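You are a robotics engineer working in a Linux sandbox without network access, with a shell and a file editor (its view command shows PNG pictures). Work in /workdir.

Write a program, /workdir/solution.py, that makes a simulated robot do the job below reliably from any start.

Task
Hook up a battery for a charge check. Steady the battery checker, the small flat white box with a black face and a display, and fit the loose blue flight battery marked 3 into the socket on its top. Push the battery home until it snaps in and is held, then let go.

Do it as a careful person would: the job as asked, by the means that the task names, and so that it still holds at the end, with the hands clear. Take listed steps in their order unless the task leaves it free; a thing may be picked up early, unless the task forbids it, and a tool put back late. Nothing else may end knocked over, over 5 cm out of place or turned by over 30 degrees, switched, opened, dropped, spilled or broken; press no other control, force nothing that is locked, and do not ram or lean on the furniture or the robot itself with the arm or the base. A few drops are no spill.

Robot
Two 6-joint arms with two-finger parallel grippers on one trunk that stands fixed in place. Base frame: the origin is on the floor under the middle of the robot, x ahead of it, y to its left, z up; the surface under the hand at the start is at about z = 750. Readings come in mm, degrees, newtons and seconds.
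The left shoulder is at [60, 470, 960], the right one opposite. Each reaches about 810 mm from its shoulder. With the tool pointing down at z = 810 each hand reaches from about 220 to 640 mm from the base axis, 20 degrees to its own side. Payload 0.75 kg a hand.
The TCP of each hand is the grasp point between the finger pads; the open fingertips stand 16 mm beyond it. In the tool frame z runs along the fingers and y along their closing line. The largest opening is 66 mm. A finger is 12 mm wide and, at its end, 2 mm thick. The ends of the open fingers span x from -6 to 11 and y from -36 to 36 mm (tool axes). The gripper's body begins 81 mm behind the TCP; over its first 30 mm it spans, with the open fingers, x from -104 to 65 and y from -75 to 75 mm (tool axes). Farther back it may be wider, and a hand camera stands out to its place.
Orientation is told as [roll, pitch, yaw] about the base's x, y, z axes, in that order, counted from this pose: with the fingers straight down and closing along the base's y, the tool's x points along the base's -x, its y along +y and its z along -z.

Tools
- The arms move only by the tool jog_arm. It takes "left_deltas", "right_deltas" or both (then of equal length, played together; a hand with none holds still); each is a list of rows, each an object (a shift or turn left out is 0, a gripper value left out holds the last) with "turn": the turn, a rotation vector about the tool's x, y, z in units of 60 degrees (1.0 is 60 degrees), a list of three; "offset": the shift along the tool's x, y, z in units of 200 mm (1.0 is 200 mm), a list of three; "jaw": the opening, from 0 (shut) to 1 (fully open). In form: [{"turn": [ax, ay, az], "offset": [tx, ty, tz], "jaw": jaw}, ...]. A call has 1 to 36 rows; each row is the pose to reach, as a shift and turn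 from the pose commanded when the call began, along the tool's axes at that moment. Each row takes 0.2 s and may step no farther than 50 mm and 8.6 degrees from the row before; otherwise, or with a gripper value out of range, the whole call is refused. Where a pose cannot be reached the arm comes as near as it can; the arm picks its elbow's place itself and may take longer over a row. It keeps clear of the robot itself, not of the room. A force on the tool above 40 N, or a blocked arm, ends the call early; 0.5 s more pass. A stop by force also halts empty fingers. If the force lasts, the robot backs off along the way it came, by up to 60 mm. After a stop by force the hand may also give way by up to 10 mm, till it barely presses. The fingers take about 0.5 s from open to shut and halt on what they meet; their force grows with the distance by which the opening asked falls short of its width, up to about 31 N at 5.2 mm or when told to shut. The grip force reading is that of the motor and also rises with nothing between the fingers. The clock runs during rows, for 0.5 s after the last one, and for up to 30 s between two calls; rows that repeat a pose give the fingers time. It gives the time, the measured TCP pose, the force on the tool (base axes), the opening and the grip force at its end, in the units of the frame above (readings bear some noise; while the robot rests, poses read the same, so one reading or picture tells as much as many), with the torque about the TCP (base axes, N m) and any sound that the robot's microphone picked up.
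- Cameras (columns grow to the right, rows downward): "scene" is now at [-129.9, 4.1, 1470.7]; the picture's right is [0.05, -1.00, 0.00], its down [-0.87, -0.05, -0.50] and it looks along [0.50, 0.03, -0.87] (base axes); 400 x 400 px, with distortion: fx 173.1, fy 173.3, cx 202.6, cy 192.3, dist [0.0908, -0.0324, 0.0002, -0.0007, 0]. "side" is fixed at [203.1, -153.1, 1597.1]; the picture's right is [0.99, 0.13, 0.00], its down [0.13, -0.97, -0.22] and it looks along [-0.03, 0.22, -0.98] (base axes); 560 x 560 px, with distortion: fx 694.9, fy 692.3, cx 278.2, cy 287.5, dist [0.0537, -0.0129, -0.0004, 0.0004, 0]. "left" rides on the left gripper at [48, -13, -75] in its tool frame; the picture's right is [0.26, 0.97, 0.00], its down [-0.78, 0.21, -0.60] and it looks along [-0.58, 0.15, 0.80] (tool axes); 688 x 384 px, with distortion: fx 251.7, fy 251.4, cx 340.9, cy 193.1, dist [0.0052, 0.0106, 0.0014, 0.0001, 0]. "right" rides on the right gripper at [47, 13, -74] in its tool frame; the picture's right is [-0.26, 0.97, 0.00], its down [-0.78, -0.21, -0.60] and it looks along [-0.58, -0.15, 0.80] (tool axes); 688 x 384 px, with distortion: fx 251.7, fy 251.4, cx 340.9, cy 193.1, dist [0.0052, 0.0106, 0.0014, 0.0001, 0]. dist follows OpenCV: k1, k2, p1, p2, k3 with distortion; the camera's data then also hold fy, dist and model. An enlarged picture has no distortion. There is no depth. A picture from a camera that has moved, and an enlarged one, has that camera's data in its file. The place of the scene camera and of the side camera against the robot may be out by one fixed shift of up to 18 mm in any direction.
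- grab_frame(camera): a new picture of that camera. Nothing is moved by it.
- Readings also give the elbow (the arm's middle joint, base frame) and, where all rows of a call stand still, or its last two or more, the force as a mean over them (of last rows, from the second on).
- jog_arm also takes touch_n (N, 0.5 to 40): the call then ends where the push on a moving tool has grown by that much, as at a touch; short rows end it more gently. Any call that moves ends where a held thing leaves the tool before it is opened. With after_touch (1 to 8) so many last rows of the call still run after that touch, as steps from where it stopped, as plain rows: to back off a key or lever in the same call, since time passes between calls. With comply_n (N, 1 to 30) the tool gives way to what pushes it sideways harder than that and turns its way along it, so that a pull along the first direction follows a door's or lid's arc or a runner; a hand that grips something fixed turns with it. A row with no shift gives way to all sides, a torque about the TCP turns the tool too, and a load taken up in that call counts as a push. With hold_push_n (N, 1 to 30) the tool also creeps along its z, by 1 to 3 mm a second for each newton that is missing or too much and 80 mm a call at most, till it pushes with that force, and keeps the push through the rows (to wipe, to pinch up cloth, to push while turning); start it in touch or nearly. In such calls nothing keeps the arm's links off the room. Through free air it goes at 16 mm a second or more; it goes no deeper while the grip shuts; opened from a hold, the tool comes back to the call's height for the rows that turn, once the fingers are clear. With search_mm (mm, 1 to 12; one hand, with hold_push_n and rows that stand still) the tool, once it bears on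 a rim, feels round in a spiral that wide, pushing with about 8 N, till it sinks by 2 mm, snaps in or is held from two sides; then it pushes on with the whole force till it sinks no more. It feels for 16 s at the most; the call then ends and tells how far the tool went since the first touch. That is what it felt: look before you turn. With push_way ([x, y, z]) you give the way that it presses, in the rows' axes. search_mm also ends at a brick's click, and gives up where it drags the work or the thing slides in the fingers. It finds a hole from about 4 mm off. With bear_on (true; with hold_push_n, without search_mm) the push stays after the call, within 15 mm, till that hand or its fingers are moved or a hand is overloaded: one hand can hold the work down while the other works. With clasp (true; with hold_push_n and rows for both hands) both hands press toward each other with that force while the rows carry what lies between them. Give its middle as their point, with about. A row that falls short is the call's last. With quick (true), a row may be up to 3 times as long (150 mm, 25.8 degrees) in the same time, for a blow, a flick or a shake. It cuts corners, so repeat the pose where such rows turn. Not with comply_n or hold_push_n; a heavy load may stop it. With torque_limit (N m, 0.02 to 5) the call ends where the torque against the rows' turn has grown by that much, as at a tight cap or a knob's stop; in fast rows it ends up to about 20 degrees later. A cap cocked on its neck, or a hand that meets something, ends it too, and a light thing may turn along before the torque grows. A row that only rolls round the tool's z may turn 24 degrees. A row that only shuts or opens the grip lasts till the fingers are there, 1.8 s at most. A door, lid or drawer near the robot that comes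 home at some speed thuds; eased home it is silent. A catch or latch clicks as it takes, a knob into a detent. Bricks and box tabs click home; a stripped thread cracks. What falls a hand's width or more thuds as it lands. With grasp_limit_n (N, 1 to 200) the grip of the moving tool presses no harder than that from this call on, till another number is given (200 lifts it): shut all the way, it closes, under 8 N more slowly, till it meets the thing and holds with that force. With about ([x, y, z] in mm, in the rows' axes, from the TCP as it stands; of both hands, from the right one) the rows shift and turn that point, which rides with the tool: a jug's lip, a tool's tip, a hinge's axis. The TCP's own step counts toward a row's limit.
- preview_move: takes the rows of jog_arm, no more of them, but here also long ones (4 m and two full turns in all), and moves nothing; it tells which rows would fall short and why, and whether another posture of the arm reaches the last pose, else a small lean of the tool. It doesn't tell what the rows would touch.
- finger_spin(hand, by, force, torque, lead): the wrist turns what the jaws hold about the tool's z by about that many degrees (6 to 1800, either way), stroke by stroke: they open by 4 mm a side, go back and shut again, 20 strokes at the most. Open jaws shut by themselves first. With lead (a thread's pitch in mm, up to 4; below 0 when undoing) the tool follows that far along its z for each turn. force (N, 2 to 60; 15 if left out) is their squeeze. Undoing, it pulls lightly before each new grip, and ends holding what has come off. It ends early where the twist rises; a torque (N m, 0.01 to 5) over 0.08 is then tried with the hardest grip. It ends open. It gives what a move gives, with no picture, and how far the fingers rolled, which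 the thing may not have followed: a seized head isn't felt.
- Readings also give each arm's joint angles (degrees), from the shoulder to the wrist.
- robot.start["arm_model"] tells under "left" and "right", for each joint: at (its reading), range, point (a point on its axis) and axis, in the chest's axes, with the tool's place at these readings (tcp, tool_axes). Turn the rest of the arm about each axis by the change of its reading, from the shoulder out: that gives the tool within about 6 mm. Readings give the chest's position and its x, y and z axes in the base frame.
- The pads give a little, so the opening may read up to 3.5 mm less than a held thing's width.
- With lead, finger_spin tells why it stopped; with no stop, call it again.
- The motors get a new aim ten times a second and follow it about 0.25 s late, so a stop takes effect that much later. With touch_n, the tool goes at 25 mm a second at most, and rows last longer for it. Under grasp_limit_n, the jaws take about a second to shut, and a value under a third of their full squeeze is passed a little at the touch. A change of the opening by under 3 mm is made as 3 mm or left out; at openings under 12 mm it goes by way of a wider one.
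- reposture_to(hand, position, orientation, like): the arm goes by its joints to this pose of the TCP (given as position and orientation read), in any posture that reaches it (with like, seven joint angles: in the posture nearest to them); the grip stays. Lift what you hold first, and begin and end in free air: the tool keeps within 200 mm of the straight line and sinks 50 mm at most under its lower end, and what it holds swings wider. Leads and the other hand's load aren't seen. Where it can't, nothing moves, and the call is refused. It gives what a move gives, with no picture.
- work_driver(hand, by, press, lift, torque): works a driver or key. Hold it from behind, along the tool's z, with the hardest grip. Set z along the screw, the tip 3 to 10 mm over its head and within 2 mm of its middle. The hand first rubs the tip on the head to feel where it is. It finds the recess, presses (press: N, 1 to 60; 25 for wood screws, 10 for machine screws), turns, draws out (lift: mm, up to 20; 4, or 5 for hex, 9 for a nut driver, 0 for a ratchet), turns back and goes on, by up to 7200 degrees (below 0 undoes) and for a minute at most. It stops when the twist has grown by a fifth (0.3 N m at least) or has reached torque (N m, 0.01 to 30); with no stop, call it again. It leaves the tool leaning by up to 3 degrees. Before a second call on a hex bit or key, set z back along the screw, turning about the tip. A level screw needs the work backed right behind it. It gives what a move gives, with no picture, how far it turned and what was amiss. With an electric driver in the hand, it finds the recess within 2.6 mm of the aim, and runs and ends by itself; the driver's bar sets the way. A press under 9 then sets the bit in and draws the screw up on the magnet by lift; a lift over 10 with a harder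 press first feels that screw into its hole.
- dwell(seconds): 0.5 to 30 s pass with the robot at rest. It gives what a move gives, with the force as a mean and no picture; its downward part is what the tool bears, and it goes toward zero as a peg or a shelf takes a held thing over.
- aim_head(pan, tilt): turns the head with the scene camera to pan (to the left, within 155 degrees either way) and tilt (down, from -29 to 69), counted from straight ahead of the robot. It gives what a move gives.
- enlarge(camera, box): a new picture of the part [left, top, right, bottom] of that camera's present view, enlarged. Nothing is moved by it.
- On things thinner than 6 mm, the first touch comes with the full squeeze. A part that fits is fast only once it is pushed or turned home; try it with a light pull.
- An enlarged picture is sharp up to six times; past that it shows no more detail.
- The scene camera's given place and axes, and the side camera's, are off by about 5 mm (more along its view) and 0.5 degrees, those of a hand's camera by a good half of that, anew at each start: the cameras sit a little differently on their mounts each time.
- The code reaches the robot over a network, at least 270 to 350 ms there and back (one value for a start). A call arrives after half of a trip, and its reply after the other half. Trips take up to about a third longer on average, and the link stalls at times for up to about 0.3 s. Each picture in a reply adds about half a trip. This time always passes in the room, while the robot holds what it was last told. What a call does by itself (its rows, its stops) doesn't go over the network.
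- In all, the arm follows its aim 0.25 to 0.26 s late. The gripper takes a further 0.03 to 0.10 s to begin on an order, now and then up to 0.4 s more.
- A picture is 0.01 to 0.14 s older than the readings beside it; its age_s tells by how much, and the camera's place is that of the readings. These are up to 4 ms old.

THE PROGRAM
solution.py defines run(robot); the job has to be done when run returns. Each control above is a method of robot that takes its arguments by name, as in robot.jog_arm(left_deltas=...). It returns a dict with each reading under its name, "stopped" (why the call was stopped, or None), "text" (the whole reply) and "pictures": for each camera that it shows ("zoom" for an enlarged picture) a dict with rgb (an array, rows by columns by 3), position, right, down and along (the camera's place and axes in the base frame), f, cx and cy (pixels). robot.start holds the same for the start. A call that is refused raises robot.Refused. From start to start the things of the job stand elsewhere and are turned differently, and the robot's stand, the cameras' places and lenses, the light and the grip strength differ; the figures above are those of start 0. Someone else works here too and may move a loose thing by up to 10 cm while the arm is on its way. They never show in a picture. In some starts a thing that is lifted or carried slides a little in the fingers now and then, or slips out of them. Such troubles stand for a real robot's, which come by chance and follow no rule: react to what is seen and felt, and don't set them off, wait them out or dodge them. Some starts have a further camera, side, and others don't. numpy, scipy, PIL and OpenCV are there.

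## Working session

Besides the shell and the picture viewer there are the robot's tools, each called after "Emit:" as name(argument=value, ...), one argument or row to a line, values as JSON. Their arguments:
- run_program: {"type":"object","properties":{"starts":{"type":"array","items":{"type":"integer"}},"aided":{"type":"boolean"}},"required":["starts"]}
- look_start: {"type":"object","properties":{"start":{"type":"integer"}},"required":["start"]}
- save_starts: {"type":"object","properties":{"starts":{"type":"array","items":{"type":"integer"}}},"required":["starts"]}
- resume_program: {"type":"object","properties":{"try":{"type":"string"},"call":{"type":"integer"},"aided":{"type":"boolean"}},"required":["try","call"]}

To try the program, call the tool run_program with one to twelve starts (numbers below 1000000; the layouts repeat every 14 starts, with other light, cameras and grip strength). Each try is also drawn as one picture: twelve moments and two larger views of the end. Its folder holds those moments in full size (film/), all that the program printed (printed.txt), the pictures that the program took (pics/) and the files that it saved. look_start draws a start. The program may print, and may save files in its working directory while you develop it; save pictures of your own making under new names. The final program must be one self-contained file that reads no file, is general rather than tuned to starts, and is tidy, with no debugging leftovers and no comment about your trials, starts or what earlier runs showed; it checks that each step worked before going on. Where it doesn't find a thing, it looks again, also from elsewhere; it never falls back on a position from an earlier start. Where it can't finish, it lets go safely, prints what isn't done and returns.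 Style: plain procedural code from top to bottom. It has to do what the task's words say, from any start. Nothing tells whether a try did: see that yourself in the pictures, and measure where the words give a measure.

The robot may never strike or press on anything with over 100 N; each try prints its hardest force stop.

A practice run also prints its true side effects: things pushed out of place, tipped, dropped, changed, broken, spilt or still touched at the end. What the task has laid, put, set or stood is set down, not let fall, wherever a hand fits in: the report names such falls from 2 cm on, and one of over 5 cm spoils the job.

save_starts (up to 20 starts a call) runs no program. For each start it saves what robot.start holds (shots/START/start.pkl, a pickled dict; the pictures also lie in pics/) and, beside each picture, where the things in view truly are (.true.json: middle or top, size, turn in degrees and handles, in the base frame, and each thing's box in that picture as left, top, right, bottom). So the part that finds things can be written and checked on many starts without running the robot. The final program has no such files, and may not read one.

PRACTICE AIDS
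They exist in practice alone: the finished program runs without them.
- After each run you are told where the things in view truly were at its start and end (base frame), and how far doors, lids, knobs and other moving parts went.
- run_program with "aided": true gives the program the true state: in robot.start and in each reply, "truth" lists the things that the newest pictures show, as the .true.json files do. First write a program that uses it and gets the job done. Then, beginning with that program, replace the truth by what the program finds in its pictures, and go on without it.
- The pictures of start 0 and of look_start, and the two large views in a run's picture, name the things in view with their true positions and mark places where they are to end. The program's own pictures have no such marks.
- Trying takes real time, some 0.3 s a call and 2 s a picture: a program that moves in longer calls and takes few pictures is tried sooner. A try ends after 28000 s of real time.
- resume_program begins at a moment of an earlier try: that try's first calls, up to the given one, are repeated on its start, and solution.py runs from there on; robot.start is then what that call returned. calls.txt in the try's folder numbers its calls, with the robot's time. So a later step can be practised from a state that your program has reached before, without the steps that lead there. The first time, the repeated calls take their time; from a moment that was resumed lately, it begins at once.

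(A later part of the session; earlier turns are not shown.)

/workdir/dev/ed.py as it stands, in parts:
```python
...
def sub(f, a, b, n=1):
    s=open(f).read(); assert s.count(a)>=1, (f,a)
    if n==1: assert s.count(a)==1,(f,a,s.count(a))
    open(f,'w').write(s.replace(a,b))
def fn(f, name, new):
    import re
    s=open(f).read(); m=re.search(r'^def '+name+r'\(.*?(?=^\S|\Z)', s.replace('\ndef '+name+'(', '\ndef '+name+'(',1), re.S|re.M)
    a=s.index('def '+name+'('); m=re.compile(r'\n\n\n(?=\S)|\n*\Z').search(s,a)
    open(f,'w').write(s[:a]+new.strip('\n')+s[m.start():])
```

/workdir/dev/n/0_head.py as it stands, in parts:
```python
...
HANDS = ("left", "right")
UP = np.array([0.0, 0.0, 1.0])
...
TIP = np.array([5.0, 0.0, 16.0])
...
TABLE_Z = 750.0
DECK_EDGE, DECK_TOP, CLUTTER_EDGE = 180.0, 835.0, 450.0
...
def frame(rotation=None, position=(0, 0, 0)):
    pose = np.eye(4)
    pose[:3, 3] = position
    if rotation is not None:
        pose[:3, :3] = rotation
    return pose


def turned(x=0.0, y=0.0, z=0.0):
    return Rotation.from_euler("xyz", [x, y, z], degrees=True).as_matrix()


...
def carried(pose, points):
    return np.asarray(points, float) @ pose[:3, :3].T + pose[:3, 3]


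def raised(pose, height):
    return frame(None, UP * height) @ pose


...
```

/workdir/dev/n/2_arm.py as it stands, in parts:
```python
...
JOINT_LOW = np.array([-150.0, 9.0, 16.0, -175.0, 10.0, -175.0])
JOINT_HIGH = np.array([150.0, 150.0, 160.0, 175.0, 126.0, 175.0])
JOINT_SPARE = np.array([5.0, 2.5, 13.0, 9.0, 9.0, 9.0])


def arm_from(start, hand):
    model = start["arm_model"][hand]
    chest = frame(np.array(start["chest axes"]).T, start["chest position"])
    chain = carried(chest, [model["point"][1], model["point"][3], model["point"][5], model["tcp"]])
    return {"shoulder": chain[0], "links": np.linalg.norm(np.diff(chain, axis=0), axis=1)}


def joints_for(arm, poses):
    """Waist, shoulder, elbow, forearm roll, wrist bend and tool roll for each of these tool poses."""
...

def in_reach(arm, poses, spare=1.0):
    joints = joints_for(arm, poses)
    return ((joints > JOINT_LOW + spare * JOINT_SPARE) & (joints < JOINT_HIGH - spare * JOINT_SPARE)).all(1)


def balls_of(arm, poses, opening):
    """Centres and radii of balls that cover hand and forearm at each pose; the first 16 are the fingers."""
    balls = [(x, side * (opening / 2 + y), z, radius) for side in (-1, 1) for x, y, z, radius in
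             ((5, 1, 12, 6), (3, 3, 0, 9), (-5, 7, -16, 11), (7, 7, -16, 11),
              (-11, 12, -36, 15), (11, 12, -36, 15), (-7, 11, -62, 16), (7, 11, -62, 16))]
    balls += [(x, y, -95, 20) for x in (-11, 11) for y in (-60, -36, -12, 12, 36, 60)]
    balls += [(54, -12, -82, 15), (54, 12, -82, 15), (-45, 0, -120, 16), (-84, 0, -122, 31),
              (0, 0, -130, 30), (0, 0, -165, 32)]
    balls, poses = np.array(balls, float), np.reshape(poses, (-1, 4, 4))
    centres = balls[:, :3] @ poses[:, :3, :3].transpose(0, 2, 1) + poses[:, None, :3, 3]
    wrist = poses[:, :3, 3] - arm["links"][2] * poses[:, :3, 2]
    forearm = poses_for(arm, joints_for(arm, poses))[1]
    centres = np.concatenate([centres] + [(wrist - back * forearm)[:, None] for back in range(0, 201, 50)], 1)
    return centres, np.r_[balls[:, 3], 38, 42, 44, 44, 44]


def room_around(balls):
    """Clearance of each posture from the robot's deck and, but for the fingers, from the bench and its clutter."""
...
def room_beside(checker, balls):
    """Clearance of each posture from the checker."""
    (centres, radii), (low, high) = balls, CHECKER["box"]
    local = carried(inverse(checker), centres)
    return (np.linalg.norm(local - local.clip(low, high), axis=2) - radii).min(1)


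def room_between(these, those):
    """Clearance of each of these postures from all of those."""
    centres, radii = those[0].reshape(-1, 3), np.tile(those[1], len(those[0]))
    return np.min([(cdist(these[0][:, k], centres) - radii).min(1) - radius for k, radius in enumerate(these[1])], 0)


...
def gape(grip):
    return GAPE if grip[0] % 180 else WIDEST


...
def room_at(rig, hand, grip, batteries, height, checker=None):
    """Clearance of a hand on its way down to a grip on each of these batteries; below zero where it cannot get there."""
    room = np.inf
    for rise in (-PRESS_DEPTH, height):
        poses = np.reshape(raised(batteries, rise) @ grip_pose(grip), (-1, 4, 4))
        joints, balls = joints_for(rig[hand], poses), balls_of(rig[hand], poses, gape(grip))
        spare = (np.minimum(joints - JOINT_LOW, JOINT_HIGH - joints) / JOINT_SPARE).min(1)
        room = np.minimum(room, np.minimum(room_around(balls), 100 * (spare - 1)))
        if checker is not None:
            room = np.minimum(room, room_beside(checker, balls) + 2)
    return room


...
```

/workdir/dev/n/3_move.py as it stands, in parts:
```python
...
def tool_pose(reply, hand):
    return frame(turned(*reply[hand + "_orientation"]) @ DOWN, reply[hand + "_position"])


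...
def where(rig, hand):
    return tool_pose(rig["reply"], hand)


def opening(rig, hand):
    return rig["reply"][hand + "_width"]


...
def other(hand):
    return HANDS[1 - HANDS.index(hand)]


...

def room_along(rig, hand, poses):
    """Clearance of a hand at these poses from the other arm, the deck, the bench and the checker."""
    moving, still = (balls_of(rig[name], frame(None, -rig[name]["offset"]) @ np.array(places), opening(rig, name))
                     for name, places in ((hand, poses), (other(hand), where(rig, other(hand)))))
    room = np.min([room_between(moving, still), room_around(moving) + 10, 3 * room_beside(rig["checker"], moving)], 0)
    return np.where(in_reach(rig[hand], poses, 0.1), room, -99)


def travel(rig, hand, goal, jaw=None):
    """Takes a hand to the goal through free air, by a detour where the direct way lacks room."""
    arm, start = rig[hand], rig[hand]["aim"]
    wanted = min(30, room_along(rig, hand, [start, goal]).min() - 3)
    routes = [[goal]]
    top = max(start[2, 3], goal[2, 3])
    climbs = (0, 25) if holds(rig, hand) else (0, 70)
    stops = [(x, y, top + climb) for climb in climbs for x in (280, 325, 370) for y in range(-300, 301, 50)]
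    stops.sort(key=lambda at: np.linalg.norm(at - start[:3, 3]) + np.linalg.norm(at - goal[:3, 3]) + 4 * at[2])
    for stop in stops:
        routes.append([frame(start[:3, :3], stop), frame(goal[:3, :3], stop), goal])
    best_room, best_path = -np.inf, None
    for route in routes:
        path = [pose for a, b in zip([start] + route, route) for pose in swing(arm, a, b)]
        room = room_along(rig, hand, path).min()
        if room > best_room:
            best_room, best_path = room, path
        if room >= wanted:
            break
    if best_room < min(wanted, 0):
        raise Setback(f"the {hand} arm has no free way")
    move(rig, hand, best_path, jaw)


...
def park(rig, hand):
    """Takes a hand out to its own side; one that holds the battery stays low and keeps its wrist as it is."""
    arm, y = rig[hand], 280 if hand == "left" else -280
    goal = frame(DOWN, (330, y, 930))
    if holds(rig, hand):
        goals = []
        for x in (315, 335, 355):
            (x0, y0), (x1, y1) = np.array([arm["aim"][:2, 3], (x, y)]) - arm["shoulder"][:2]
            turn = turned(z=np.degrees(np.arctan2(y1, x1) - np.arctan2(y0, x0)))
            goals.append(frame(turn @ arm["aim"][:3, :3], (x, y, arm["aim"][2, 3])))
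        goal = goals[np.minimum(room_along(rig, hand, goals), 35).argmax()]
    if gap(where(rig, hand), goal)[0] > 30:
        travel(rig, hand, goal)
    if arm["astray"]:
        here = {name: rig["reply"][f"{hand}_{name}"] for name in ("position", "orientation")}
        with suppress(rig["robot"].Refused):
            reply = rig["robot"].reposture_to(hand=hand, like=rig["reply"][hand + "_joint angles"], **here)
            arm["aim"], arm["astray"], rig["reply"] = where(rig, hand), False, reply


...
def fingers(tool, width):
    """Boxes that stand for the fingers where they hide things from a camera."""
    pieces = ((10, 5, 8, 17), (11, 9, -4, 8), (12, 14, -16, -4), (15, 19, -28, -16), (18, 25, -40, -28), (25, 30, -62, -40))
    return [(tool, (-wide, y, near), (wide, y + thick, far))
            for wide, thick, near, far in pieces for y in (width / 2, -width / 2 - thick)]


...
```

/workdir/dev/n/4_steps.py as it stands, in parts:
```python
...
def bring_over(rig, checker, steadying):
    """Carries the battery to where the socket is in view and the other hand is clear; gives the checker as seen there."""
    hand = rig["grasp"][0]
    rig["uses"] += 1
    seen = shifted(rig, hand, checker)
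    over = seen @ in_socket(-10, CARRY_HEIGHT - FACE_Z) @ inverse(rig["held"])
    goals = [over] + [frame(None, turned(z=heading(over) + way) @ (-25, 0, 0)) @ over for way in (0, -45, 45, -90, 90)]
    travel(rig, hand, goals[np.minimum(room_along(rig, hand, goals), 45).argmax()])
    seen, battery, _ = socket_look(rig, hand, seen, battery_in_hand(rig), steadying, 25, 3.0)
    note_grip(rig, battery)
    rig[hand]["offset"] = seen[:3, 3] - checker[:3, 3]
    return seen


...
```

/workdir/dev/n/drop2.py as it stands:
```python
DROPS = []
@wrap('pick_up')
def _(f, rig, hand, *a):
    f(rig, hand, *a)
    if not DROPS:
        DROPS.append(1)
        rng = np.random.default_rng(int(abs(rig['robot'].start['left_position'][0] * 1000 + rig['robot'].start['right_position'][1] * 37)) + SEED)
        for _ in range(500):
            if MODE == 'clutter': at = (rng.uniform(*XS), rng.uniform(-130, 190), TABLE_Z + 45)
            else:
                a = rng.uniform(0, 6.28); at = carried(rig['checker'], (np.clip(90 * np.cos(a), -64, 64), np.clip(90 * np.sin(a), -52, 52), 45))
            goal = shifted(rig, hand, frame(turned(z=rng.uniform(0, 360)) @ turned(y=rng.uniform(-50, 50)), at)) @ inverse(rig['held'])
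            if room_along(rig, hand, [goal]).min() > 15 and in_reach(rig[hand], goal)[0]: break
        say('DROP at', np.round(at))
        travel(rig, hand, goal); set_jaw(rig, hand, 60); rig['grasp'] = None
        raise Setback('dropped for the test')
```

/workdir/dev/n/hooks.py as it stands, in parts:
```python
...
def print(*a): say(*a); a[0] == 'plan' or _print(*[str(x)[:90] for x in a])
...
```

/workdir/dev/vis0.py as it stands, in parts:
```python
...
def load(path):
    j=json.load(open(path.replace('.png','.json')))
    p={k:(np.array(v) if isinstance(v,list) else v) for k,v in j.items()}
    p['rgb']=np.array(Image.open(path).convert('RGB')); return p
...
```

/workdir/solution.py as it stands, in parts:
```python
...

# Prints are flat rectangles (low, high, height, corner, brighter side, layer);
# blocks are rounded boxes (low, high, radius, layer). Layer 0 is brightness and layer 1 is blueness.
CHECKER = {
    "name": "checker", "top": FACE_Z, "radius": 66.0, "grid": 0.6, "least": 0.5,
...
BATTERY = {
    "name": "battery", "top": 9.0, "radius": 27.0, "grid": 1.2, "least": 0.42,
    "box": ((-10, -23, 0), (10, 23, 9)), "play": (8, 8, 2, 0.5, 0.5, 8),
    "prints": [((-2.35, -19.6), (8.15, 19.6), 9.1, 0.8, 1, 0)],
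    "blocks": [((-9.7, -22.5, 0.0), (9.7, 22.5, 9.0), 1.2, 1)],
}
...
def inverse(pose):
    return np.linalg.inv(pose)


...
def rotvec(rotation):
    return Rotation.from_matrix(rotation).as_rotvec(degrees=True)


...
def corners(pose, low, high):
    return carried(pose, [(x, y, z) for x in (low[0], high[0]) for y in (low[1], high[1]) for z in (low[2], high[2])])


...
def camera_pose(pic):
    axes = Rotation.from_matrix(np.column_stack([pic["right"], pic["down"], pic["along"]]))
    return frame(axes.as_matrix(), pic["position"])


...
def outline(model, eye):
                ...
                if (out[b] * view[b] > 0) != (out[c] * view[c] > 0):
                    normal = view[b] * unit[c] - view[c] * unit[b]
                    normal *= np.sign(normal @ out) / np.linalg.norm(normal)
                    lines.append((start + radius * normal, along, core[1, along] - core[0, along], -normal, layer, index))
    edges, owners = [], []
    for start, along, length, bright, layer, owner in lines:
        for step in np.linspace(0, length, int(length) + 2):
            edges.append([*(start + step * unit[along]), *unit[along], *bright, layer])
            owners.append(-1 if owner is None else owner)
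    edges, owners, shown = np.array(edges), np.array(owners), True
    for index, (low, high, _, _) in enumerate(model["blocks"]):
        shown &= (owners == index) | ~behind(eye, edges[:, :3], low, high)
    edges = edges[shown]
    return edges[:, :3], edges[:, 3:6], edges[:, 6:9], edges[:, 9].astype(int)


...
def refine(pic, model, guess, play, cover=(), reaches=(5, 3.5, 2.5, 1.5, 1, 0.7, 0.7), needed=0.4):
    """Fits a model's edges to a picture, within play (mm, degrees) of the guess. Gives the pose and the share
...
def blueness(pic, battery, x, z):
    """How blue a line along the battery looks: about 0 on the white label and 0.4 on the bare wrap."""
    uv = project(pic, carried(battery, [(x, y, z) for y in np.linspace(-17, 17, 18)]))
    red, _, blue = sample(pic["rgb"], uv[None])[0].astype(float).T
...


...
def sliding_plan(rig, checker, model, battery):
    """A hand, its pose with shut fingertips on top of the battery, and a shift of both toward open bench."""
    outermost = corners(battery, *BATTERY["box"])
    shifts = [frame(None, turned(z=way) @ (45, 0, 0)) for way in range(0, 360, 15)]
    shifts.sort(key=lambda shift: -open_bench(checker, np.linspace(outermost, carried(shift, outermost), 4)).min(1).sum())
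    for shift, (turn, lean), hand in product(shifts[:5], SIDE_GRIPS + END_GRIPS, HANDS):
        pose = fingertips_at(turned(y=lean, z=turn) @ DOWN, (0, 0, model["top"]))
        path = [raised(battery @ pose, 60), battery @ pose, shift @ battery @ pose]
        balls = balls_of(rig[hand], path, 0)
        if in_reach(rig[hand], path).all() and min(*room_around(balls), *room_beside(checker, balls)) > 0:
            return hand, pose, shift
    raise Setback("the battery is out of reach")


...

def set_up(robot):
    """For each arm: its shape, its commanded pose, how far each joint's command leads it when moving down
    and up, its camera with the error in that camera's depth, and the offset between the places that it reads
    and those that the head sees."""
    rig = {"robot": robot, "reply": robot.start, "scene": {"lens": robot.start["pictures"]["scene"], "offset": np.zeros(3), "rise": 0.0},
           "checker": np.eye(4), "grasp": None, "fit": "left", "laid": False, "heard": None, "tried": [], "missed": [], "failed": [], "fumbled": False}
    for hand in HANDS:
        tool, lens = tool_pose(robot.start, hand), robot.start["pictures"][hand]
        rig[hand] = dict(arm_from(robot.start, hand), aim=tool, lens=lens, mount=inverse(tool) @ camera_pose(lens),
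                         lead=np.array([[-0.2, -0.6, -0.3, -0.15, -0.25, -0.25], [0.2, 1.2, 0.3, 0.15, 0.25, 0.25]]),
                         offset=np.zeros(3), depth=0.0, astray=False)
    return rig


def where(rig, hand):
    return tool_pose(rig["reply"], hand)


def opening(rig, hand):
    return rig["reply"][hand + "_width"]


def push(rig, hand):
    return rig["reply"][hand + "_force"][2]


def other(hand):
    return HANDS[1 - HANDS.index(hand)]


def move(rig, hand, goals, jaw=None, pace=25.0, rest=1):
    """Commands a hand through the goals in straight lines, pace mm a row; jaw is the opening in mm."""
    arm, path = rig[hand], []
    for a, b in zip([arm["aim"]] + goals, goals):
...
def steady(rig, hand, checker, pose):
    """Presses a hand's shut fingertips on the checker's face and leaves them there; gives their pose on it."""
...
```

View /tmp/m.jpg

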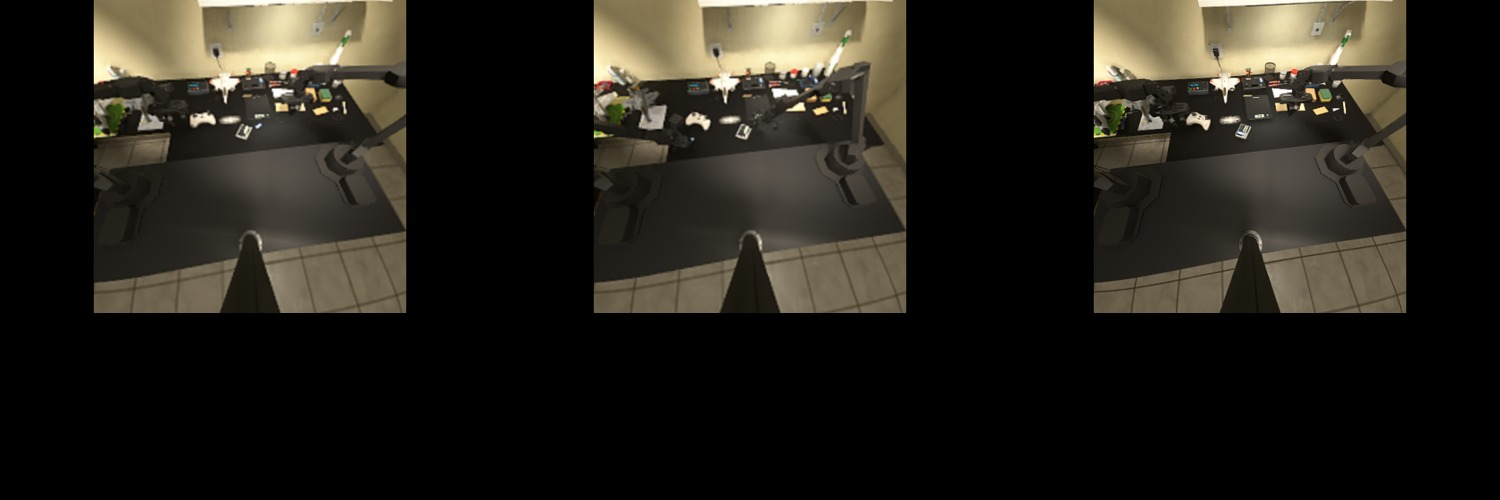

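```bash
cd /workdir; cat dev/n/[0-4]*.py > /tmp/prog.py; cat > dev/p1.py <<'E'
import pickle,sys,numpy as np
sys.path.insert(0,'/tmp'); from prog import *
np.set_printoptions(precision=0,suppress=True,linewidth=200)
L=pickle.load(open('/workdir/runs/037_start123/log.pkl','rb'))
arm=arm_from(L[0][2],'left')
aim=tool_pose(L[243][2],'left'); aim=raised(aim,2)
for i in (245,246):
    rows=L[i][1]['left_deltas']
    for r in rows:
        p=aim@frame(Rotation.from_rotvec(np.array(r['turn'])*60,degrees=True).as_matrix(),np.array(r['offset'])*200)
        b=balls_of(arm,p,19)
        print(i,p[:3,3],'tip',carried(p,TIP),joints_for(arm,p)[0],room_around(b))
    aim=p
E
python3 dev/p1.py; python3 - <<'E'
import json,glob
for s in range(14):
    f=sorted(glob.glob(f'/workdir/shots/{s}/pics/*scene*.true.json'))
    if not f: f=sorted(glob.glob(f'/workdir/shots/{s}/*scene*.true.json'))
    if not f: print(s,'none'); continue
    T=json.load(open(f[0]))
    if s==0: print(json.dumps(T)[:1500])
E
```

```text
245 [ 415. -108.  818.] tip [ 419. -111.  802.] [-60.  22.  38.   8.  41. -10.] [92.]
245 [429. -92. 818.] tip [433. -95. 802.] [-59.  23.  41.  13.  40. -15.] [89.]
245 [441. -76. 818.] tip [445. -78. 802.] [-59.  25.  45.  19.  38. -20.] [86.]
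245 [452. -60. 818.] tip [457. -62. 802.] [-58.  26.  48.  24.  37. -26.] [83.]
245 [461. -45. 818.] tip [467. -46. 803.] [-57.  28.  52.  29.  35. -32.] [79.]
245 [471. -29. 818.] tip [477. -31. 803.] [-56.  29.  56.  35.  34. -38.] [75.]
245 [477. -15. 818.] tip [484. -16. 803.] [-56.  30.  59.  41.  32. -44.] [71.]
245 [484.  -0. 818.] tip [492.  -1. 803.] [-55.  32.  63.  47.  31. -50.] [67.]
245 [488.  14. 818.] tip [496.  13. 803.] [-54.  33.  66.  53.  30. -56.] [64.]
245 [493.  27. 818.] tip [501.  26. 804.] [-53.  34.  70.  60.  29. -63.] [60.]
245 [494.  40. 818.] tip [503.  39. 804.] [-53.  36.  73.  67.  27. -70.] [57.]
245 [496.  53. 818.] tip [505.  52. 804.] [-52.  37.  77.  73.  27. -77.] [50.]
245 [495.  77. 818.] tip [504.  76. 804.] [-50.  40.  83.  87.  25. -91.] [36.]
245 [488. 101. 818.] tip [498.  99. 804.] [ -49.   43.   90.  100.   24. -104.] [28.]
245 [482. 112. 818.] tip [492. 110. 804.] [ -48.   44.   94.  106.   23. -110.] [33.]
245 [477. 123. 818.] tip [486. 121. 804.] [ -47.   46.   97.  112.   23. -116.] [38.]
245 [469. 135. 818.] tip [478. 133. 804.] [ -47.   48.  101.  117.   22. -122.] [45.]
245 [460. 146. 818.] tip [469. 144. 804.] [ -46.   49.  104.  123.   22. -127.] [52.]
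245 [450. 158. 818.] tip [459. 156. 804.] [ -45.   51.  108.  128.   21. -132.] [63.]
245 [439. 170. 818.] tip [448. 167. 804.] [ -44.   54.  111.  133.   20. -136.] [67.]
245 [427. 182. 818.] tip [435. 179. 804.] [ -44.   56.  115.  136.   19. -140.] [69.]
245 [414. 195. 818.] tip [422. 192. 803.] [ -43.   58.  118.  141.   18. -145.] [72.]
245 [399. 208. 818.] tip [406. 205. 803.] [ -42.   61.  122.  144.   17. -148.] [75.]
245 [385. 221. 818.] tip [391. 218. 803.] [ -42.   63.  125.  148.   15. -151.] [78.]
246 [368. 235. 818.] tip [374. 233. 803.] [ -41.   66.  129.  150.   14. -153.] [82.]
246 [351. 250. 818.] tip [356. 247. 802.] [ -40.   69.  132.  153.   12. -156.] [74.]
246 [333. 265. 818.] tip [338. 262. 802.] [ -39.   72.  136.  153.    9. -157.] [58.]
246 [315. 280. 818.] tip [319. 278. 802.] [ -39.   75.  139.  154.    7. -158.] [44.]
246 [315. 280. 818.] tip [319. 278. 802.] [ -39.   75.  139.  154.    7. -158.] [44.]
{"time_s": 0.0, "things": [{"name": "battery checker", "centre": [250.0, -112.0, 764.0], "size": [95.0, 70.0, 29.0], "yaw": 119.0, "tilt": 0, "foot_top_z": [750.0, 779.0], "box": [218, 187, 244, 205]}, {"name": "white remote elevator stick", "centre": [515.0, 230.0, 803.0], "handles": [[515.0, 230.0, 805.0]], "moves": "turns", "axis": [0.08, -1.0, 0.0], "pivot": [515.0, 230.0, 780.0], "now": 0.0, "shut_open": [0.0, 22.0]}, {"name": "white remote right steering trim button", "centre": [496.0, 229.0, 786.0], "handles": [[496.0, 229.0, 787.0]], "moves": "slides", "axis": [0.0, 0.0, -1.0], "now": -0.0, "shut_open": [0.0, 1.0]}, {"name": "white remote left steering trim button", "centre": [495.0, 243.0, 786.0], "handles": [[495.0, 243.0, 787.0]], "moves": "slides", "axis": [0.0, 0.0, -1.0], "now": -0.0, "shut_open": [0.0, 1.0]}, {"name": "white remote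 flight mode switch", "centre": [490.0, 275.0, 787.0], "handles": [[490.0, 275.0, 787.0]], "moves": "slides", "axis": [0.08, -1.0, 0.0], "now": 4.0, "shut_open": [0.0, 8.0]}, {"name": "white remote nose-up trim button", "centre": [503.0, 253.0, 786.0], "handles": [[503.0, 253.0, 787.0]], "moves": "slides", "axis": [0.0, 0.0, -1.0], "now": -0.0, "shut_open": [0.0, 1.0]}, {"name": "white remote aileron gimbal", "centre": [515.0, 230.0, 786.0], "moves": "turns", "axis": [-1.0, -0.08, 0.0], "pivot": [515.0, 230.0, 780.0], "now": 0.0, "shut_open": [-22.0, 22.0]}, {"name": "white remote power button", "centre": [508.0, 276.0, 786.0], "handl
```

```bash
cd /workdir; cat dev/ed.py; python3 - <<'E'
import json,glob,numpy as np
for s in range(14):
    f=sorted(glob.glob(f'/workdir/shots/{s}/pics/*scene*.true.json'))
    T=json.load(open(f[0]))['things']
    out=[]
    for t in T:
        if 'size' not in t or 'foot_top_z' not in t: continue
        c=np.array(t['centre']); a=np.radians(t.get('yaw',0)); R=np.array([[np.cos(a),-np.sin(a)],[np.sin(a),np.cos(a)]])
        P=np.array([[i*t['size'][0]/2,j*t['size'][1]/2] for i in(-1,1) for j in(-1,1)])@R.T+c[:2]
        if P[:,0].min()<520 and P[:,1].max()>-420 and P[:,1].min()<420 and t['foot_top_z'][1]>752:
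            out.append(f"{t['name'][:14]} x>{P[:,0].min():.0f} y{P[:,1].min():.0f}..{P[:,1].max():.0f} h{t['foot_top_z'][1]-750:.0f}")
    print(s,'; '.join(out))
E
```

```text
H,S,A,M,T=[f'/workdir/dev/n/{x}.py' for x in ('0_head','1_see','2_arm','3_move','4_steps')]; K='/workdir/dev/n/hooks.py'
def sub(f, a, b, n=1):
    s=open(f).read(); assert s.count(a)>=1, (f,a)
    if n==1: assert s.count(a)==1,(f,a,s.count(a))
    open(f,'w').write(s.replace(a,b))
def fn(f, name, new):
    import re
    s=open(f).read(); m=re.search(r'^def '+name+r'\(.*?(?=^\S|\Z)', s.replace('\ndef '+name+'(', '\ndef '+name+'(',1), re.S|re.M)
    a=s.index('def '+name+'('); m=re.compile(r'\n\n\n(?=\S)|\n*\Z').search(s,a)
    open(f,'w').write(s[:a]+new.strip('\n')+s[m.start():])
0 battery checke x>196 y-171..-53 h29; number 3 fligh x>277 y90..110 h9; remote control x>428 y191..357 h35; bench scale x>450 y-185..-15 h18; balsa sheet x>492 y-433..-227 h6
1 battery checke x>265 y-13..61 h29; remote control x>378 y241..407 h35
2 battery checke x>242 y-84..-6 h29; remote control x>428 y141..307 h35
3 battery checke x>239 y-65..45 h29; bench scale x>450 y-185..-15 h18; number 3 fligh x>277 y90..110 h9; remote control x>428 y191..357 h35; balsa sheet x>492 y-433..-227 h6
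4 battery checke x>219 y-82..36 h29; number 3 fligh x>277 y140..160 h9; remote control x>428 y241..407 h35; bench scale x>450 y-135..35 h18; balsa sheet x>492 y-383..-177 h6
5 battery checke x>230 y-84..26 h29; bench scale x>450 y-235..-65 h18; remote control x>428 y141..307 h35; number 3 fligh x>277 y40..60 h9; balsa sheet x>492 y-483..-277 h6
6 battery checke x>228 y-95..5 h29; number 3 fligh x>277 y90..110 h9; remote control x>428 y191..357 h35; bench scale x>450 y-185..-15 h18; balsa sheet x>492 y-433..-227 h6
7 battery checke x>331 y-74..-0 h29; remote control x>428 y191..357 h35
8 battery checke x>207 y-129..-11 h29; number 3 fligh x>327 y40..60 h9; remote control x>478 y141..307 h35; bench scale x>500 y-235..-65 h18
9 battery checke x>311 y-61..57 h29; number 3 fligh x>277 y90..110 h9; remote control x>428 y191..357 h35; bench scale x>450 y-185..-15 h18
10 battery checke x>291 y-34..72 h29; number 3 fligh x>277 y140..160 h9; bench scale x>450 y-135..35 h18; remote control x>428 y241..407 h35; balsa sheet x>492 y-383..-177 h6
11 battery checke x>313 y-85..15 h29; number 3 fligh x>277 y40..60 h9; bench scale x>450 y-235..-65 h18; remote control x>428 y141..307 h35; balsa sheet x>492 y-483..-277 h6
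12 battery checke x>243 y-118..-20 h29; remote control x>428 y241..407 h35; number 3 fligh x>277 y140..160 h9; bench scale x>450 y-135..35 h18; balsa sheet x>492 y-383..-177 h6
13 battery checke x>214 y-150..-32 h29; number 3 fligh x>327 y90..110 h9; remote control x>478 y191..357 h35; bench scale x>500 y-185..-15 h18
```

```bash
cd /workdir; cp -r dev/n dev/n_v4; python3 - <<'E'
exec(open('dev/ed.py').read())
fn(A,'room_around','''
def room_around(balls, spared=FINGER_BALLS):
    """Clearance of each posture from the robot's deck and, but for so many spared balls, from the bench and its clutter."""
    centres, radii = balls
    x, y, z = np.moveaxis(centres, -1, 0)
    deck = np.hypot(np.maximum(x - DECK_EDGE, 0), np.maximum(z - DECK_TOP, 0)) - radii
    height = np.interp(y + radii, (110, 170), (22, 65))
    bench = z - radii - TABLE_Z - height * np.interp(x + radii, (CLUTTER_EDGE - 70, CLUTTER_EDGE), (0, 1))
    return np.minimum(deck.min(1), bench[:, spared:].min(1))
''')
sub(A,'JOINT_SPARE = np.array([5.0, 2.5, 13.0, 9.0, 9.0, 9.0])\n','JOINT_SPARE = np.array([5.0, 2.5, 13.0, 9.0, 9.0, 9.0])\nFINGER_BALLS = 16\n')
sub(A,'at each pose; the first 16 are the fingers."""','at each pose, those of the fingers first."""')
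sub(M,'room_around(moving) + 10, 3 *','room_around(moving, 0) + 10, 3 *')
sub(M,'the deck, the bench and the checker."""','the deck, the bench, its clutter and the checker."""')
E
cat dev/n/[0-4]*.py > /tmp/prog.py; cat > dev/p2.py <<'E'
import pickle,sys,glob,numpy as np
sys.path.insert(0,'/tmp'); import prog; from prog import *
np.set_printoptions(precision=0,suppress=True,linewidth=200)
L=pickle.load(open('/workdir/runs/037_start123/log.pkl','rb'))
st=pickle.load(open('/workdir/runs/037_start123/state240.pkl','rb'))
rig={'reply':L[244][2],'checker':st[2]['checker'],'grasp':st[2]['grasp'],**st[1]}
rig['left']['aim']=raised(tool_pose(L[243][2],'left'),2)
def mv(rig,hand,path,jaw=None):
    for p in path: print(p[:3,3],joints_for(rig[hand],p)[0],room_along(rig,hand,[p]))
prog.move=mv
park(rig,'left')
E
python3 dev/p2.py
python3 - <<'E'
# how far out did the normal carries go?
import pickle,sys,glob,numpy as np
sys.path.insert(0,'/tmp'); from prog import *
for d in sorted(glob.glob('/workdir/runs/03[56]_*')):
    L=pickle.load(open(d+'/log.pkl','rb')); out=[]
    for h in HANDS:
        arm=arm_from(L[0][2],h); aim=tool_pose(L[0][2],h); worst=(99,None)
        for n,kw,r in L[1:]:
            rows=kw.get(h+'_deltas')
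            if not rows: continue
            P=[aim@frame(Rotation.from_rotvec(np.array(q['turn'])*60,degrees=True).as_matrix(),np.array(q['offset'])*200) for q in rows]
            if len(P)>8:
                rm=room_around(balls_of(arm,P,r[h+'_width']),0); k=rm.argmin()
                if rm[k]<worst[0] and P[k][0,3]>370: worst=(round(rm[k]),P[k][:3,3].round())
            aim=P[-1]
        out.append(worst)
    print(d[-12:],out)
E
```

```text
[429. -92. 818.] [-59.  23.  41.  13.  40. -15.] [44.]
[452. -60. 818.] [-58.  26.  48.  24.  37. -26.] [39.]
[471. -29. 818.] [-56.  29.  56.  35.  34. -38.] [39.]
[484.  -0. 818.] [-55.  32.  63.  47.  31. -50.] [39.]
[493.  27. 818.] [-53.  34.  70.  60.  29. -63.] [39.]
[496.  53. 818.] [-52.  37.  77.  73.  27. -77.] [39.]
[495.  77. 818.] [-50.  40.  83.  87.  25. -91.] [39.]
[488. 101. 818.] [ -49.   43.   90.  100.   24. -104.] [30.]
[477. 123. 818.] [ -47.   46.   97.  112.   23. -116.] [17.]
[460. 146. 818.] [ -46.   49.  104.  123.   22. -127.] [1.]
[439. 170. 818.] [ -44.   54.  111.  133.   20. -136.] [0.]
[414. 195. 818.] [ -43.   58.  118.  141.   18. -145.] [20.]
[385. 221. 818.] [ -42.   63.  125.  148.   15. -151.] [47.]
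[351. 250. 818.] [ -40.   69.  132.  153.   12. -156.] [62.]
[315. 280. 818.] [ -39.   75.  139.  154.    7. -158.] [-99.]
035_start103 [(99, None), (99, None)]
035_start104 [(99, None), (99, None)]
035_start105 [(99, None), (31, array([426., -68., 808.]))]
035_start106 [(99, None), (99, None)]
035_start107 [(-4, array([427., 153., 816.])), (66, array([377.,  32., 855.]))]
035_start108 [(99, None), (43, array([423., -55., 819.]))]
035_start117 [(99, None), (99, None)]
035_start131 [(99, None), (99, None)]
036_start109 [(99, None), (73, array([404., -76., 842.]))]
036_start110 [(99, None), (99, None)]
036_start111 [(99, None), (99, None)]
036_start112 [(99, None), (99, None)]
036_start113 [(99, None), (99, None)]
036_start114 [(38, array([377., 142., 815.])), (99, None)]
036_start115 [(99, None), (99, None)]
036_start116 [(99, None), (99, None)]
036_start118 [(99, None), (99, None)]
036_start145 [(99, None), (99, None)]
```

```bash
cd /workdir; python3 - <<'E'
exec(open('dev/ed.py').read())
fn(A,'in_reach','''
def joint_slack(arm, poses):
    """How far each posture is from its nearest joint limit, in parts of the spare that is wanted there."""
    joints = joints_for(arm, poses)
    return (np.minimum(joints - JOINT_LOW, JOINT_HIGH - joints) / JOINT_SPARE).min(1)


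def in_reach(arm, poses, spare=1.0):
    return joint_slack(arm, poses) > spare
''')
sub(A,'''        joints, balls = joints_for(rig[hand], poses), balls_of(rig[hand], poses, gape(grip))
        spare = (np.minimum(joints - JOINT_LOW, JOINT_HIGH - joints) / JOINT_SPARE).min(1)
        room = np.minimum(room, np.minimum(room_around(balls), 100 * (spare - 1)))
''','''        balls = balls_of(rig[hand], poses, gape(grip))
        room = np.minimum(room, np.minimum(room_around(balls), 100 * (joint_slack(rig[hand], poses) - 1)))
''')
fn(M,'room_along','''
def room_along(rig, hand, poses):
    """Clearance of a hand at these poses from the other arm, the deck, the bench, its clutter and the checker."""
    moving, still = (balls_of(rig[name], frame(None, -rig[name]["offset"]) @ np.array(places), opening(rig, name))
                     for name, places in ((hand, poses), (other(hand), where(rig, other(hand)))))
    return np.min([room_between(moving, still), room_around(moving, 0) + 10, 3 * room_beside(rig["checker"], moving)], 0)


def roomiest(rig, hand, goals, enough):
    """The first of the goals in reach that has enough room, else the one with most."""
    room = np.minimum(room_along(rig, hand, goals), enough)
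    return goals[np.where(in_reach(rig[hand], goals, 0.1), room, -np.inf).argmax()]
''')
sub(M,'''    routes = [[goal]]
''','''    spare = min(0.1, joint_slack(arm, [start, goal]).min() - 0.2)
    routes = [[goal]]
''')
sub(M,'''        room = room_along(rig, hand, path).min()
''','''        room = room_along(rig, hand, path).min() if in_reach(arm, path, spare).all() else -np.inf
''')
sub(M,'''        for x in (315, 335, 355):
            (x0, y0), (x1, y1) = np.array([arm["aim"][:2, 3], (x, y)]) - arm["shoulder"][:2]
            turn = turned(z=np.degrees(np.arctan2(y1, x1) - np.arctan2(y0, x0)))
            goals.append(frame(turn @ arm["aim"][:3, :3], (x, y, arm["aim"][2, 3])))
        goal = goals[np.minimum(room_along(rig, hand, goals), 35).argmax()]
''','''        for righted, x in product((0, 0.5, 1), (315, 335, 355)):
            (x0, y0), (x1, y1) = np.array([arm["aim"][:2, 3], (x, y)]) - arm["shoulder"][:2]
            axes = turned(z=np.degrees(np.arctan2(y1, x1) - np.arctan2(y0, x0))) @ arm["aim"][:3, :3]
            axes = Rotation.from_rotvec(righted * np.cross(axes[:, 2], -UP)).as_matrix() @ axes
            goals.append(frame(axes, (x, y, arm["aim"][2, 3])))
        goal = roomiest(rig, hand, goals, 35)
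''')
sub(M,'one that holds the battery stays low and keeps its wrist as it is."""','one that holds the battery stays low and turns its wrist little."""')
sub(T,'travel(rig, hand, goals[np.minimum(room_along(rig, hand, goals), 45).argmax()])','travel(rig, hand, roomiest(rig, hand, goals, 45))')
E
cat dev/n/[0-4]*.py > /tmp/prog.py; python3 dev/p2.py
```

```text
[414. -91. 818.] [-58.  25.  44.   3.  40.  -5.] [48.]
[422. -56. 818.] [-56.  30.  53.   4.  37.  -5.] [45.]
[426. -17. 818.] [-54.  35.  63.   4.  34.  -6.] [44.]
[425.  24. 818.] [-52.  40.  72.   4.  32.  -6.] [45.]
[418.  66. 818.] [-49.  45.  82.   4.  29.  -6.] [47.]
[407. 109. 818.] [-47.  51.  91.   4.  26.  -6.] [42.]
[391. 153. 818.] [-45.  56. 100.   4.  24.  -7.] [42.]
[371. 196. 818.] [-42.  62. 110.   4.  22.  -7.] [62.]
[345. 239. 818.] [-40.  68. 119.   4.  20.  -7.] [62.]
[315. 280. 818.] [-38.  74. 128.   4.  18.  -7.] [62.]
```

```bash
cd /workdir; awk 'length>120{print FILENAME":"FNR": "length": "$0}' dev/n/[0-4]*.py; wc -l dev/n/[0-4]*.py; python3 - <<'E'
import ast,re
s=open('/tmp/prog.py').read(); t=ast.parse(s)
names=[n.name for n in t.body if isinstance(n,(ast.FunctionDef,ast.ClassDef))]
for n in t.body:
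    if isinstance(n,ast.Assign):
        for x in ast.walk(n.targets[0]):
            if isinstance(x,ast.Name): names.append(x.id)
for n in names:
    if len(re.findall(r'\b'+n+r'\b',s))<2: print('unused',n)
for f in t.body:
    if isinstance(f,ast.FunctionDef):
        st={x.id for x in ast.walk(f) if isinstance(x,ast.Name) and isinstance(x.ctx,ast.Store)}|{a.arg for a in f.args.args}
        ld={x.id for x in ast.walk(f) if isinstance(x,ast.Name) and isinstance(x.ctx,ast.Load)}
        if st-ld-{'_'}: print(f.name,st-ld-{'_'})
E
```

```text
dev/n/0_head.py:49: 127: ON_EDGE = dict(OVERTURNED, top=19.4, box=((-5, -23, 0), (5, 23, 20)), blocks=[((-4.5, -22.5, 0.0), (4.5, 22.5, 19.4), 1.2, 1)])
dev/n/1_see.py:41: 126:                 lines.append((start, along, high[along] - low[along] - 2 * corner, unit[across] * side * bright, layer, None))
dev/n/1_see.py:52: 122:                     lines.append((start + radius * normal, along, core[1, along] - core[0, along], -normal, layer, index))
dev/n/1_see.py:179: 127:         fits = [refine(pic, model, best[0] @ top @ frame(slant) @ inverse(top), (8, 8, 8, 8, 8, 8), cover) for slant in slants]
dev/n/1_see.py:195: 122:     """From 0 to 1: how clearly a battery's upper side has its label where the model has it, or is bare like the model."""
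dev/n/2_arm.py:71: 124:     """Clearance of each posture from the robot's deck and, but for so many spared balls, from the bench and its clutter."""
dev/n/2_arm.py:128: 121:     """Clearance of a hand on its way down to a grip on each of these batteries; below zero where it cannot get there."""
dev/n/2_arm.py:153: 121:     """How far these points lie from the checker, from the robot's deck and from the clutter at the back of the bench."""
dev/n/2_arm.py:163: 122:     shifts.sort(key=lambda shift: -open_bench(checker, np.linspace(outermost, carried(shift, outermost), 4)).min(1).sum())
dev/n/2_arm.py:191: 124:             merit = (np.interp(room, (-50, 22, 40), (-50, 22, 27)) + np.minimum(own_room, 35) / 5 + np.minimum(view, 15) / 2
dev/n/3_move.py:11: 137:     rig = {"robot": robot, "reply": robot.start, "scene": {"lens": robot.start["pictures"]["scene"], "offset": np.zeros(3), "rise": 0.0},
dev/n/3_move.py:12: 151:            "checker": np.eye(4), "grasp": None, "fit": "left", "laid": False, "heard": None, "tried": [], "missed": [], "failed": [], "fumbled": False}
dev/n/3_move.py:47: 121:         rows = [{"offset": (step[:3, 3] / 200).tolist(), "turn": (rotvec(step[:3, :3]) / 60).tolist()} for step in steps]
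dev/n/3_move.py:101: 121:     return np.min([room_between(moving, still), room_around(moving, 0) + 10, 3 * room_beside(rig["checker"], moving)], 0)
dev/n/3_move.py:228: 124:     pieces = ((10, 5, 8, 17), (11, 9, -4, 8), (12, 14, -16, -4), (15, 19, -28, -16), (18, 25, -40, -28), (25, 30, -62, -40))
dev/n/4_steps.py:122: 129:     """Takes the battery by its ends and rolls it a quarter turn toward label up, or first moves it to where that can be done."""
dev/n/4_steps.py:173: 122:     """Carries the battery to where the socket is in view and the other hand is clear; gives the checker as seen there."""
dev/n/4_steps.py:187: 121:     """Steers the battery through stages (y, z, slack) down between the socket's rails, its connector at the end wall."""
  112 dev/n/0_head.py
  215 dev/n/1_see.py
  214 dev/n/2_arm.py
  343 dev/n/3_move.py
  311 dev/n/4_steps.py
 1195 total
unused run
```

```bash
cd /workdir; python3 - <<'E'
exec(open('dev/ed.py').read())
sub(H,'''# Prints are flat rectangles (low, high, height, corner, brighter side, layer);
# blocks are rounded boxes (low, high, radius, layer). Layer 0 is brightness and layer 1 is blueness.
''','''# A model is made of prints, which are flat rectangles (low, high, height, corner, brighter side, layer), and of
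# blocks, which are rounded boxes (low, high, radius, layer); layer 0 is brightness and layer 1 is blueness.
# The search for it uses the height of its top, its radius, a grid in points per mm, the least share of its edges
# that must fit, and the play (mm, degrees) that it has when seen from the head.
''')
sub(H,'''box=((-5, -23, 0), (5, 23, 20)), blocks=[''','''box=((-5, -23, 0), (5, 23, 20)),
               blocks=[''')
sub(S,'''                lines.append((start, along, high[along] - low[along] - 2 * corner, unit[across] * side * bright, layer, None))
''','''                length = high[along] - low[along] - 2 * corner
                lines.append((start, along, length, unit[across] * side * bright, layer, -1))
''')
sub(S,'''                    lines.append((start + radius * normal, along, core[1, along] - core[0, along], -normal, layer, index))
''','''                    lines.append((start + radius * normal, along, np.ptp(core[:, along]), -normal, layer, index))
''')
sub(S,'owners.append(-1 if owner is None else owner)','owners.append(owner)')
sub(S,'''        fits = [refine(pic, model, best[0] @ top @ frame(slant) @ inverse(top), (8, 8, 8, 8, 8, 8), cover) for slant in slants]
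''','''        fits = [refine(pic, model, best[0] @ top @ frame(slant) @ inverse(top), (8,) * 6, cover) for slant in slants]
''')
sub(S,'''"""From 0 to 1: how clearly a battery's upper side has its label where the model has it, or is bare like the model."""''',
 '''"""From 0 to 1: how clearly a battery's upper side is labelled or bare in the way that the model is."""''')
sub(A,'''"""Clearance of each posture from the robot's deck and, but for so many spared balls, from the bench and its clutter."""''',
 '''"""Clearance of each posture from the robot's deck and, but for the spared balls, from the bench and its clutter."""''')
sub(A,'''"""Clearance of a hand on its way down to a grip on each of these batteries; below zero where it cannot get there."""''',
 '''"""Clearance of a hand on its way down to a grip on each of these batteries; below zero where out of reach."""''')
sub(A,'''"""How far these points lie from the checker, from the robot's deck and from the clutter at the back of the bench."""''',
 '''"""How far these points lie from the checker, the robot's deck and the clutter at the back of the bench."""''')
sub(A,'''    outermost = corners(battery, *BATTERY["box"])
''','''    ends = corners(battery, *BATTERY["box"])
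''')
sub(A,'np.linspace(outermost, carried(shift, outermost), 4)','np.linspace(ends, carried(shift, ends), 4)')
sub(A,'''            merit = (np.interp(room, (-50, 22, 40), (-50, 22, 27)) + np.minimum(own_room, 35) / 5 + np.minimum(view, 15) / 2
                     + 3 * steady[:, 2, 0] - abs(grip[1]) / 3)
''','''            merit = (np.interp(room, (-50, 22, 40), (-50, 22, 27)) + np.minimum(own_room, 35) / 5
                     + np.minimum(view, 15) / 2 + 3 * steady[:, 2, 0] - abs(grip[1]) / 3)
''')
fn(M,'set_up','''
def set_up(robot):
    """What the program keeps track of."""
    rig = {
        "robot": robot,
        "reply": robot.start,  # the newest readings
        "heard": None,  # the last sound of this round
        "checker": np.eye(4),  # where the head last saw the checker
        "fit": "left",  # the hand that fits the battery
        "grasp": None,  # the hand and grip that hold the battery
        "held": np.eye(4),  # the battery's pose in that hand
        "uses": 0,  # how often that grasp has been taken to the socket
        "laid": False,  # whether the battery was left lying in the socket
        "fumbled": False,  # whether the last grasp failed with the fingers at the battery
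        "tried": [],  # the steadying poses used so far
        "failed": [],  # the grasps that have failed
        "missed": [],  # the places at which a hand did not find what the head had seen
        "scene": {"lens": robot.start["pictures"]["scene"], "offset": np.zeros(3), "rise": 0.0},
    }
    for hand in HANDS:
        tool, lens = tool_pose(robot.start, hand), robot.start["pictures"][hand]
        rig[hand] = {
            **arm_from(robot.start, hand),
            "aim": tool,  # the commanded pose
            "lead": np.array(JOINT_LEAD),  # how far each joint's command runs ahead of it, moving down and up
            "astray": False,  # whether the arm may have taken another posture
            "lens": lens,
            "mount": inverse(tool) @ camera_pose(lens),
            "depth": 0.0,  # the error in the camera's place along its view
            "offset": np.zeros(3),  # from a place as the head sees it to the same place as this hand reads it
        }
    return rig
''')
sub(A,'FINGER_BALLS = 16\n','JOINT_LEAD = ((-0.2, -0.6, -0.3, -0.15, -0.25, -0.25), (0.2, 1.2, 0.3, 0.15, 0.25, 0.25))\nFINGER_BALLS = 16\n')
sub(M,'''        rows = [{"offset": (step[:3, 3] / 200).tolist(), "turn": (rotvec(step[:3, :3]) / 60).tolist()} for step in steps]
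''','''        rows = [{"offset": (step[:3, 3] / 200).tolist(), "turn": (rotvec(step[:3, :3]) / 60).tolist()}
                for step in steps]
''')
sub(M,'''    return np.min([room_between(moving, still), room_around(moving, 0) + 10, 3 * room_beside(rig["checker"], moving)], 0)
''','''    rooms = room_between(moving, still), room_around(moving, 0) + 10, 3 * room_beside(rig["checker"], moving)
    return np.min(rooms, 0)
''')
sub(M,'''(12, 14, -16, -4), (15, 19''','''(12, 14, -16, -4),
              (15, 19''')
sub(T,'''"""Takes the battery by its ends and rolls it a quarter turn toward label up, or first moves it to where that can be done."""''',
'''"""Takes the battery by its ends and rolls it a quarter turn toward label up, or moves it to where that works."""''')
sub(T,'''"""Carries the battery to where the socket is in view and the other hand is clear; gives the checker as seen there."""''',
'''"""Carries the battery to where the socket is in view and the other hand clear; gives the checker as seen there."""''')
sub(T,'''"""Steers the battery through stages (y, z, slack) down between the socket's rails, its connector at the end wall."""''',
'''"""Steers the battery through stages (y, z, slack) down between the rails, with its connector at the end wall."""''')
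E
awk 'length>120{print FILENAME":"FNR": "length": "$0}' dev/n/[0-4]*.py; cat dev/b.sh; (cat dev/n/[0-4]*.py dev/n/hooks.py; echo "SEED=5; MODE='checker'; XS=(405,430)"; cat dev/n/drop2.py) > solution.py; python3 -c "import solution"; rm -f trace.txt
```

```text
#!/bin/bash
cd /workdir; cat dev/n/[0-4]*.py dev/n/hooks.py > solution.py; python3 -m pyflakes solution.py 2>/dev/null | head; python3 -c "import ast;ast.parse(open('solution.py').read())"
```

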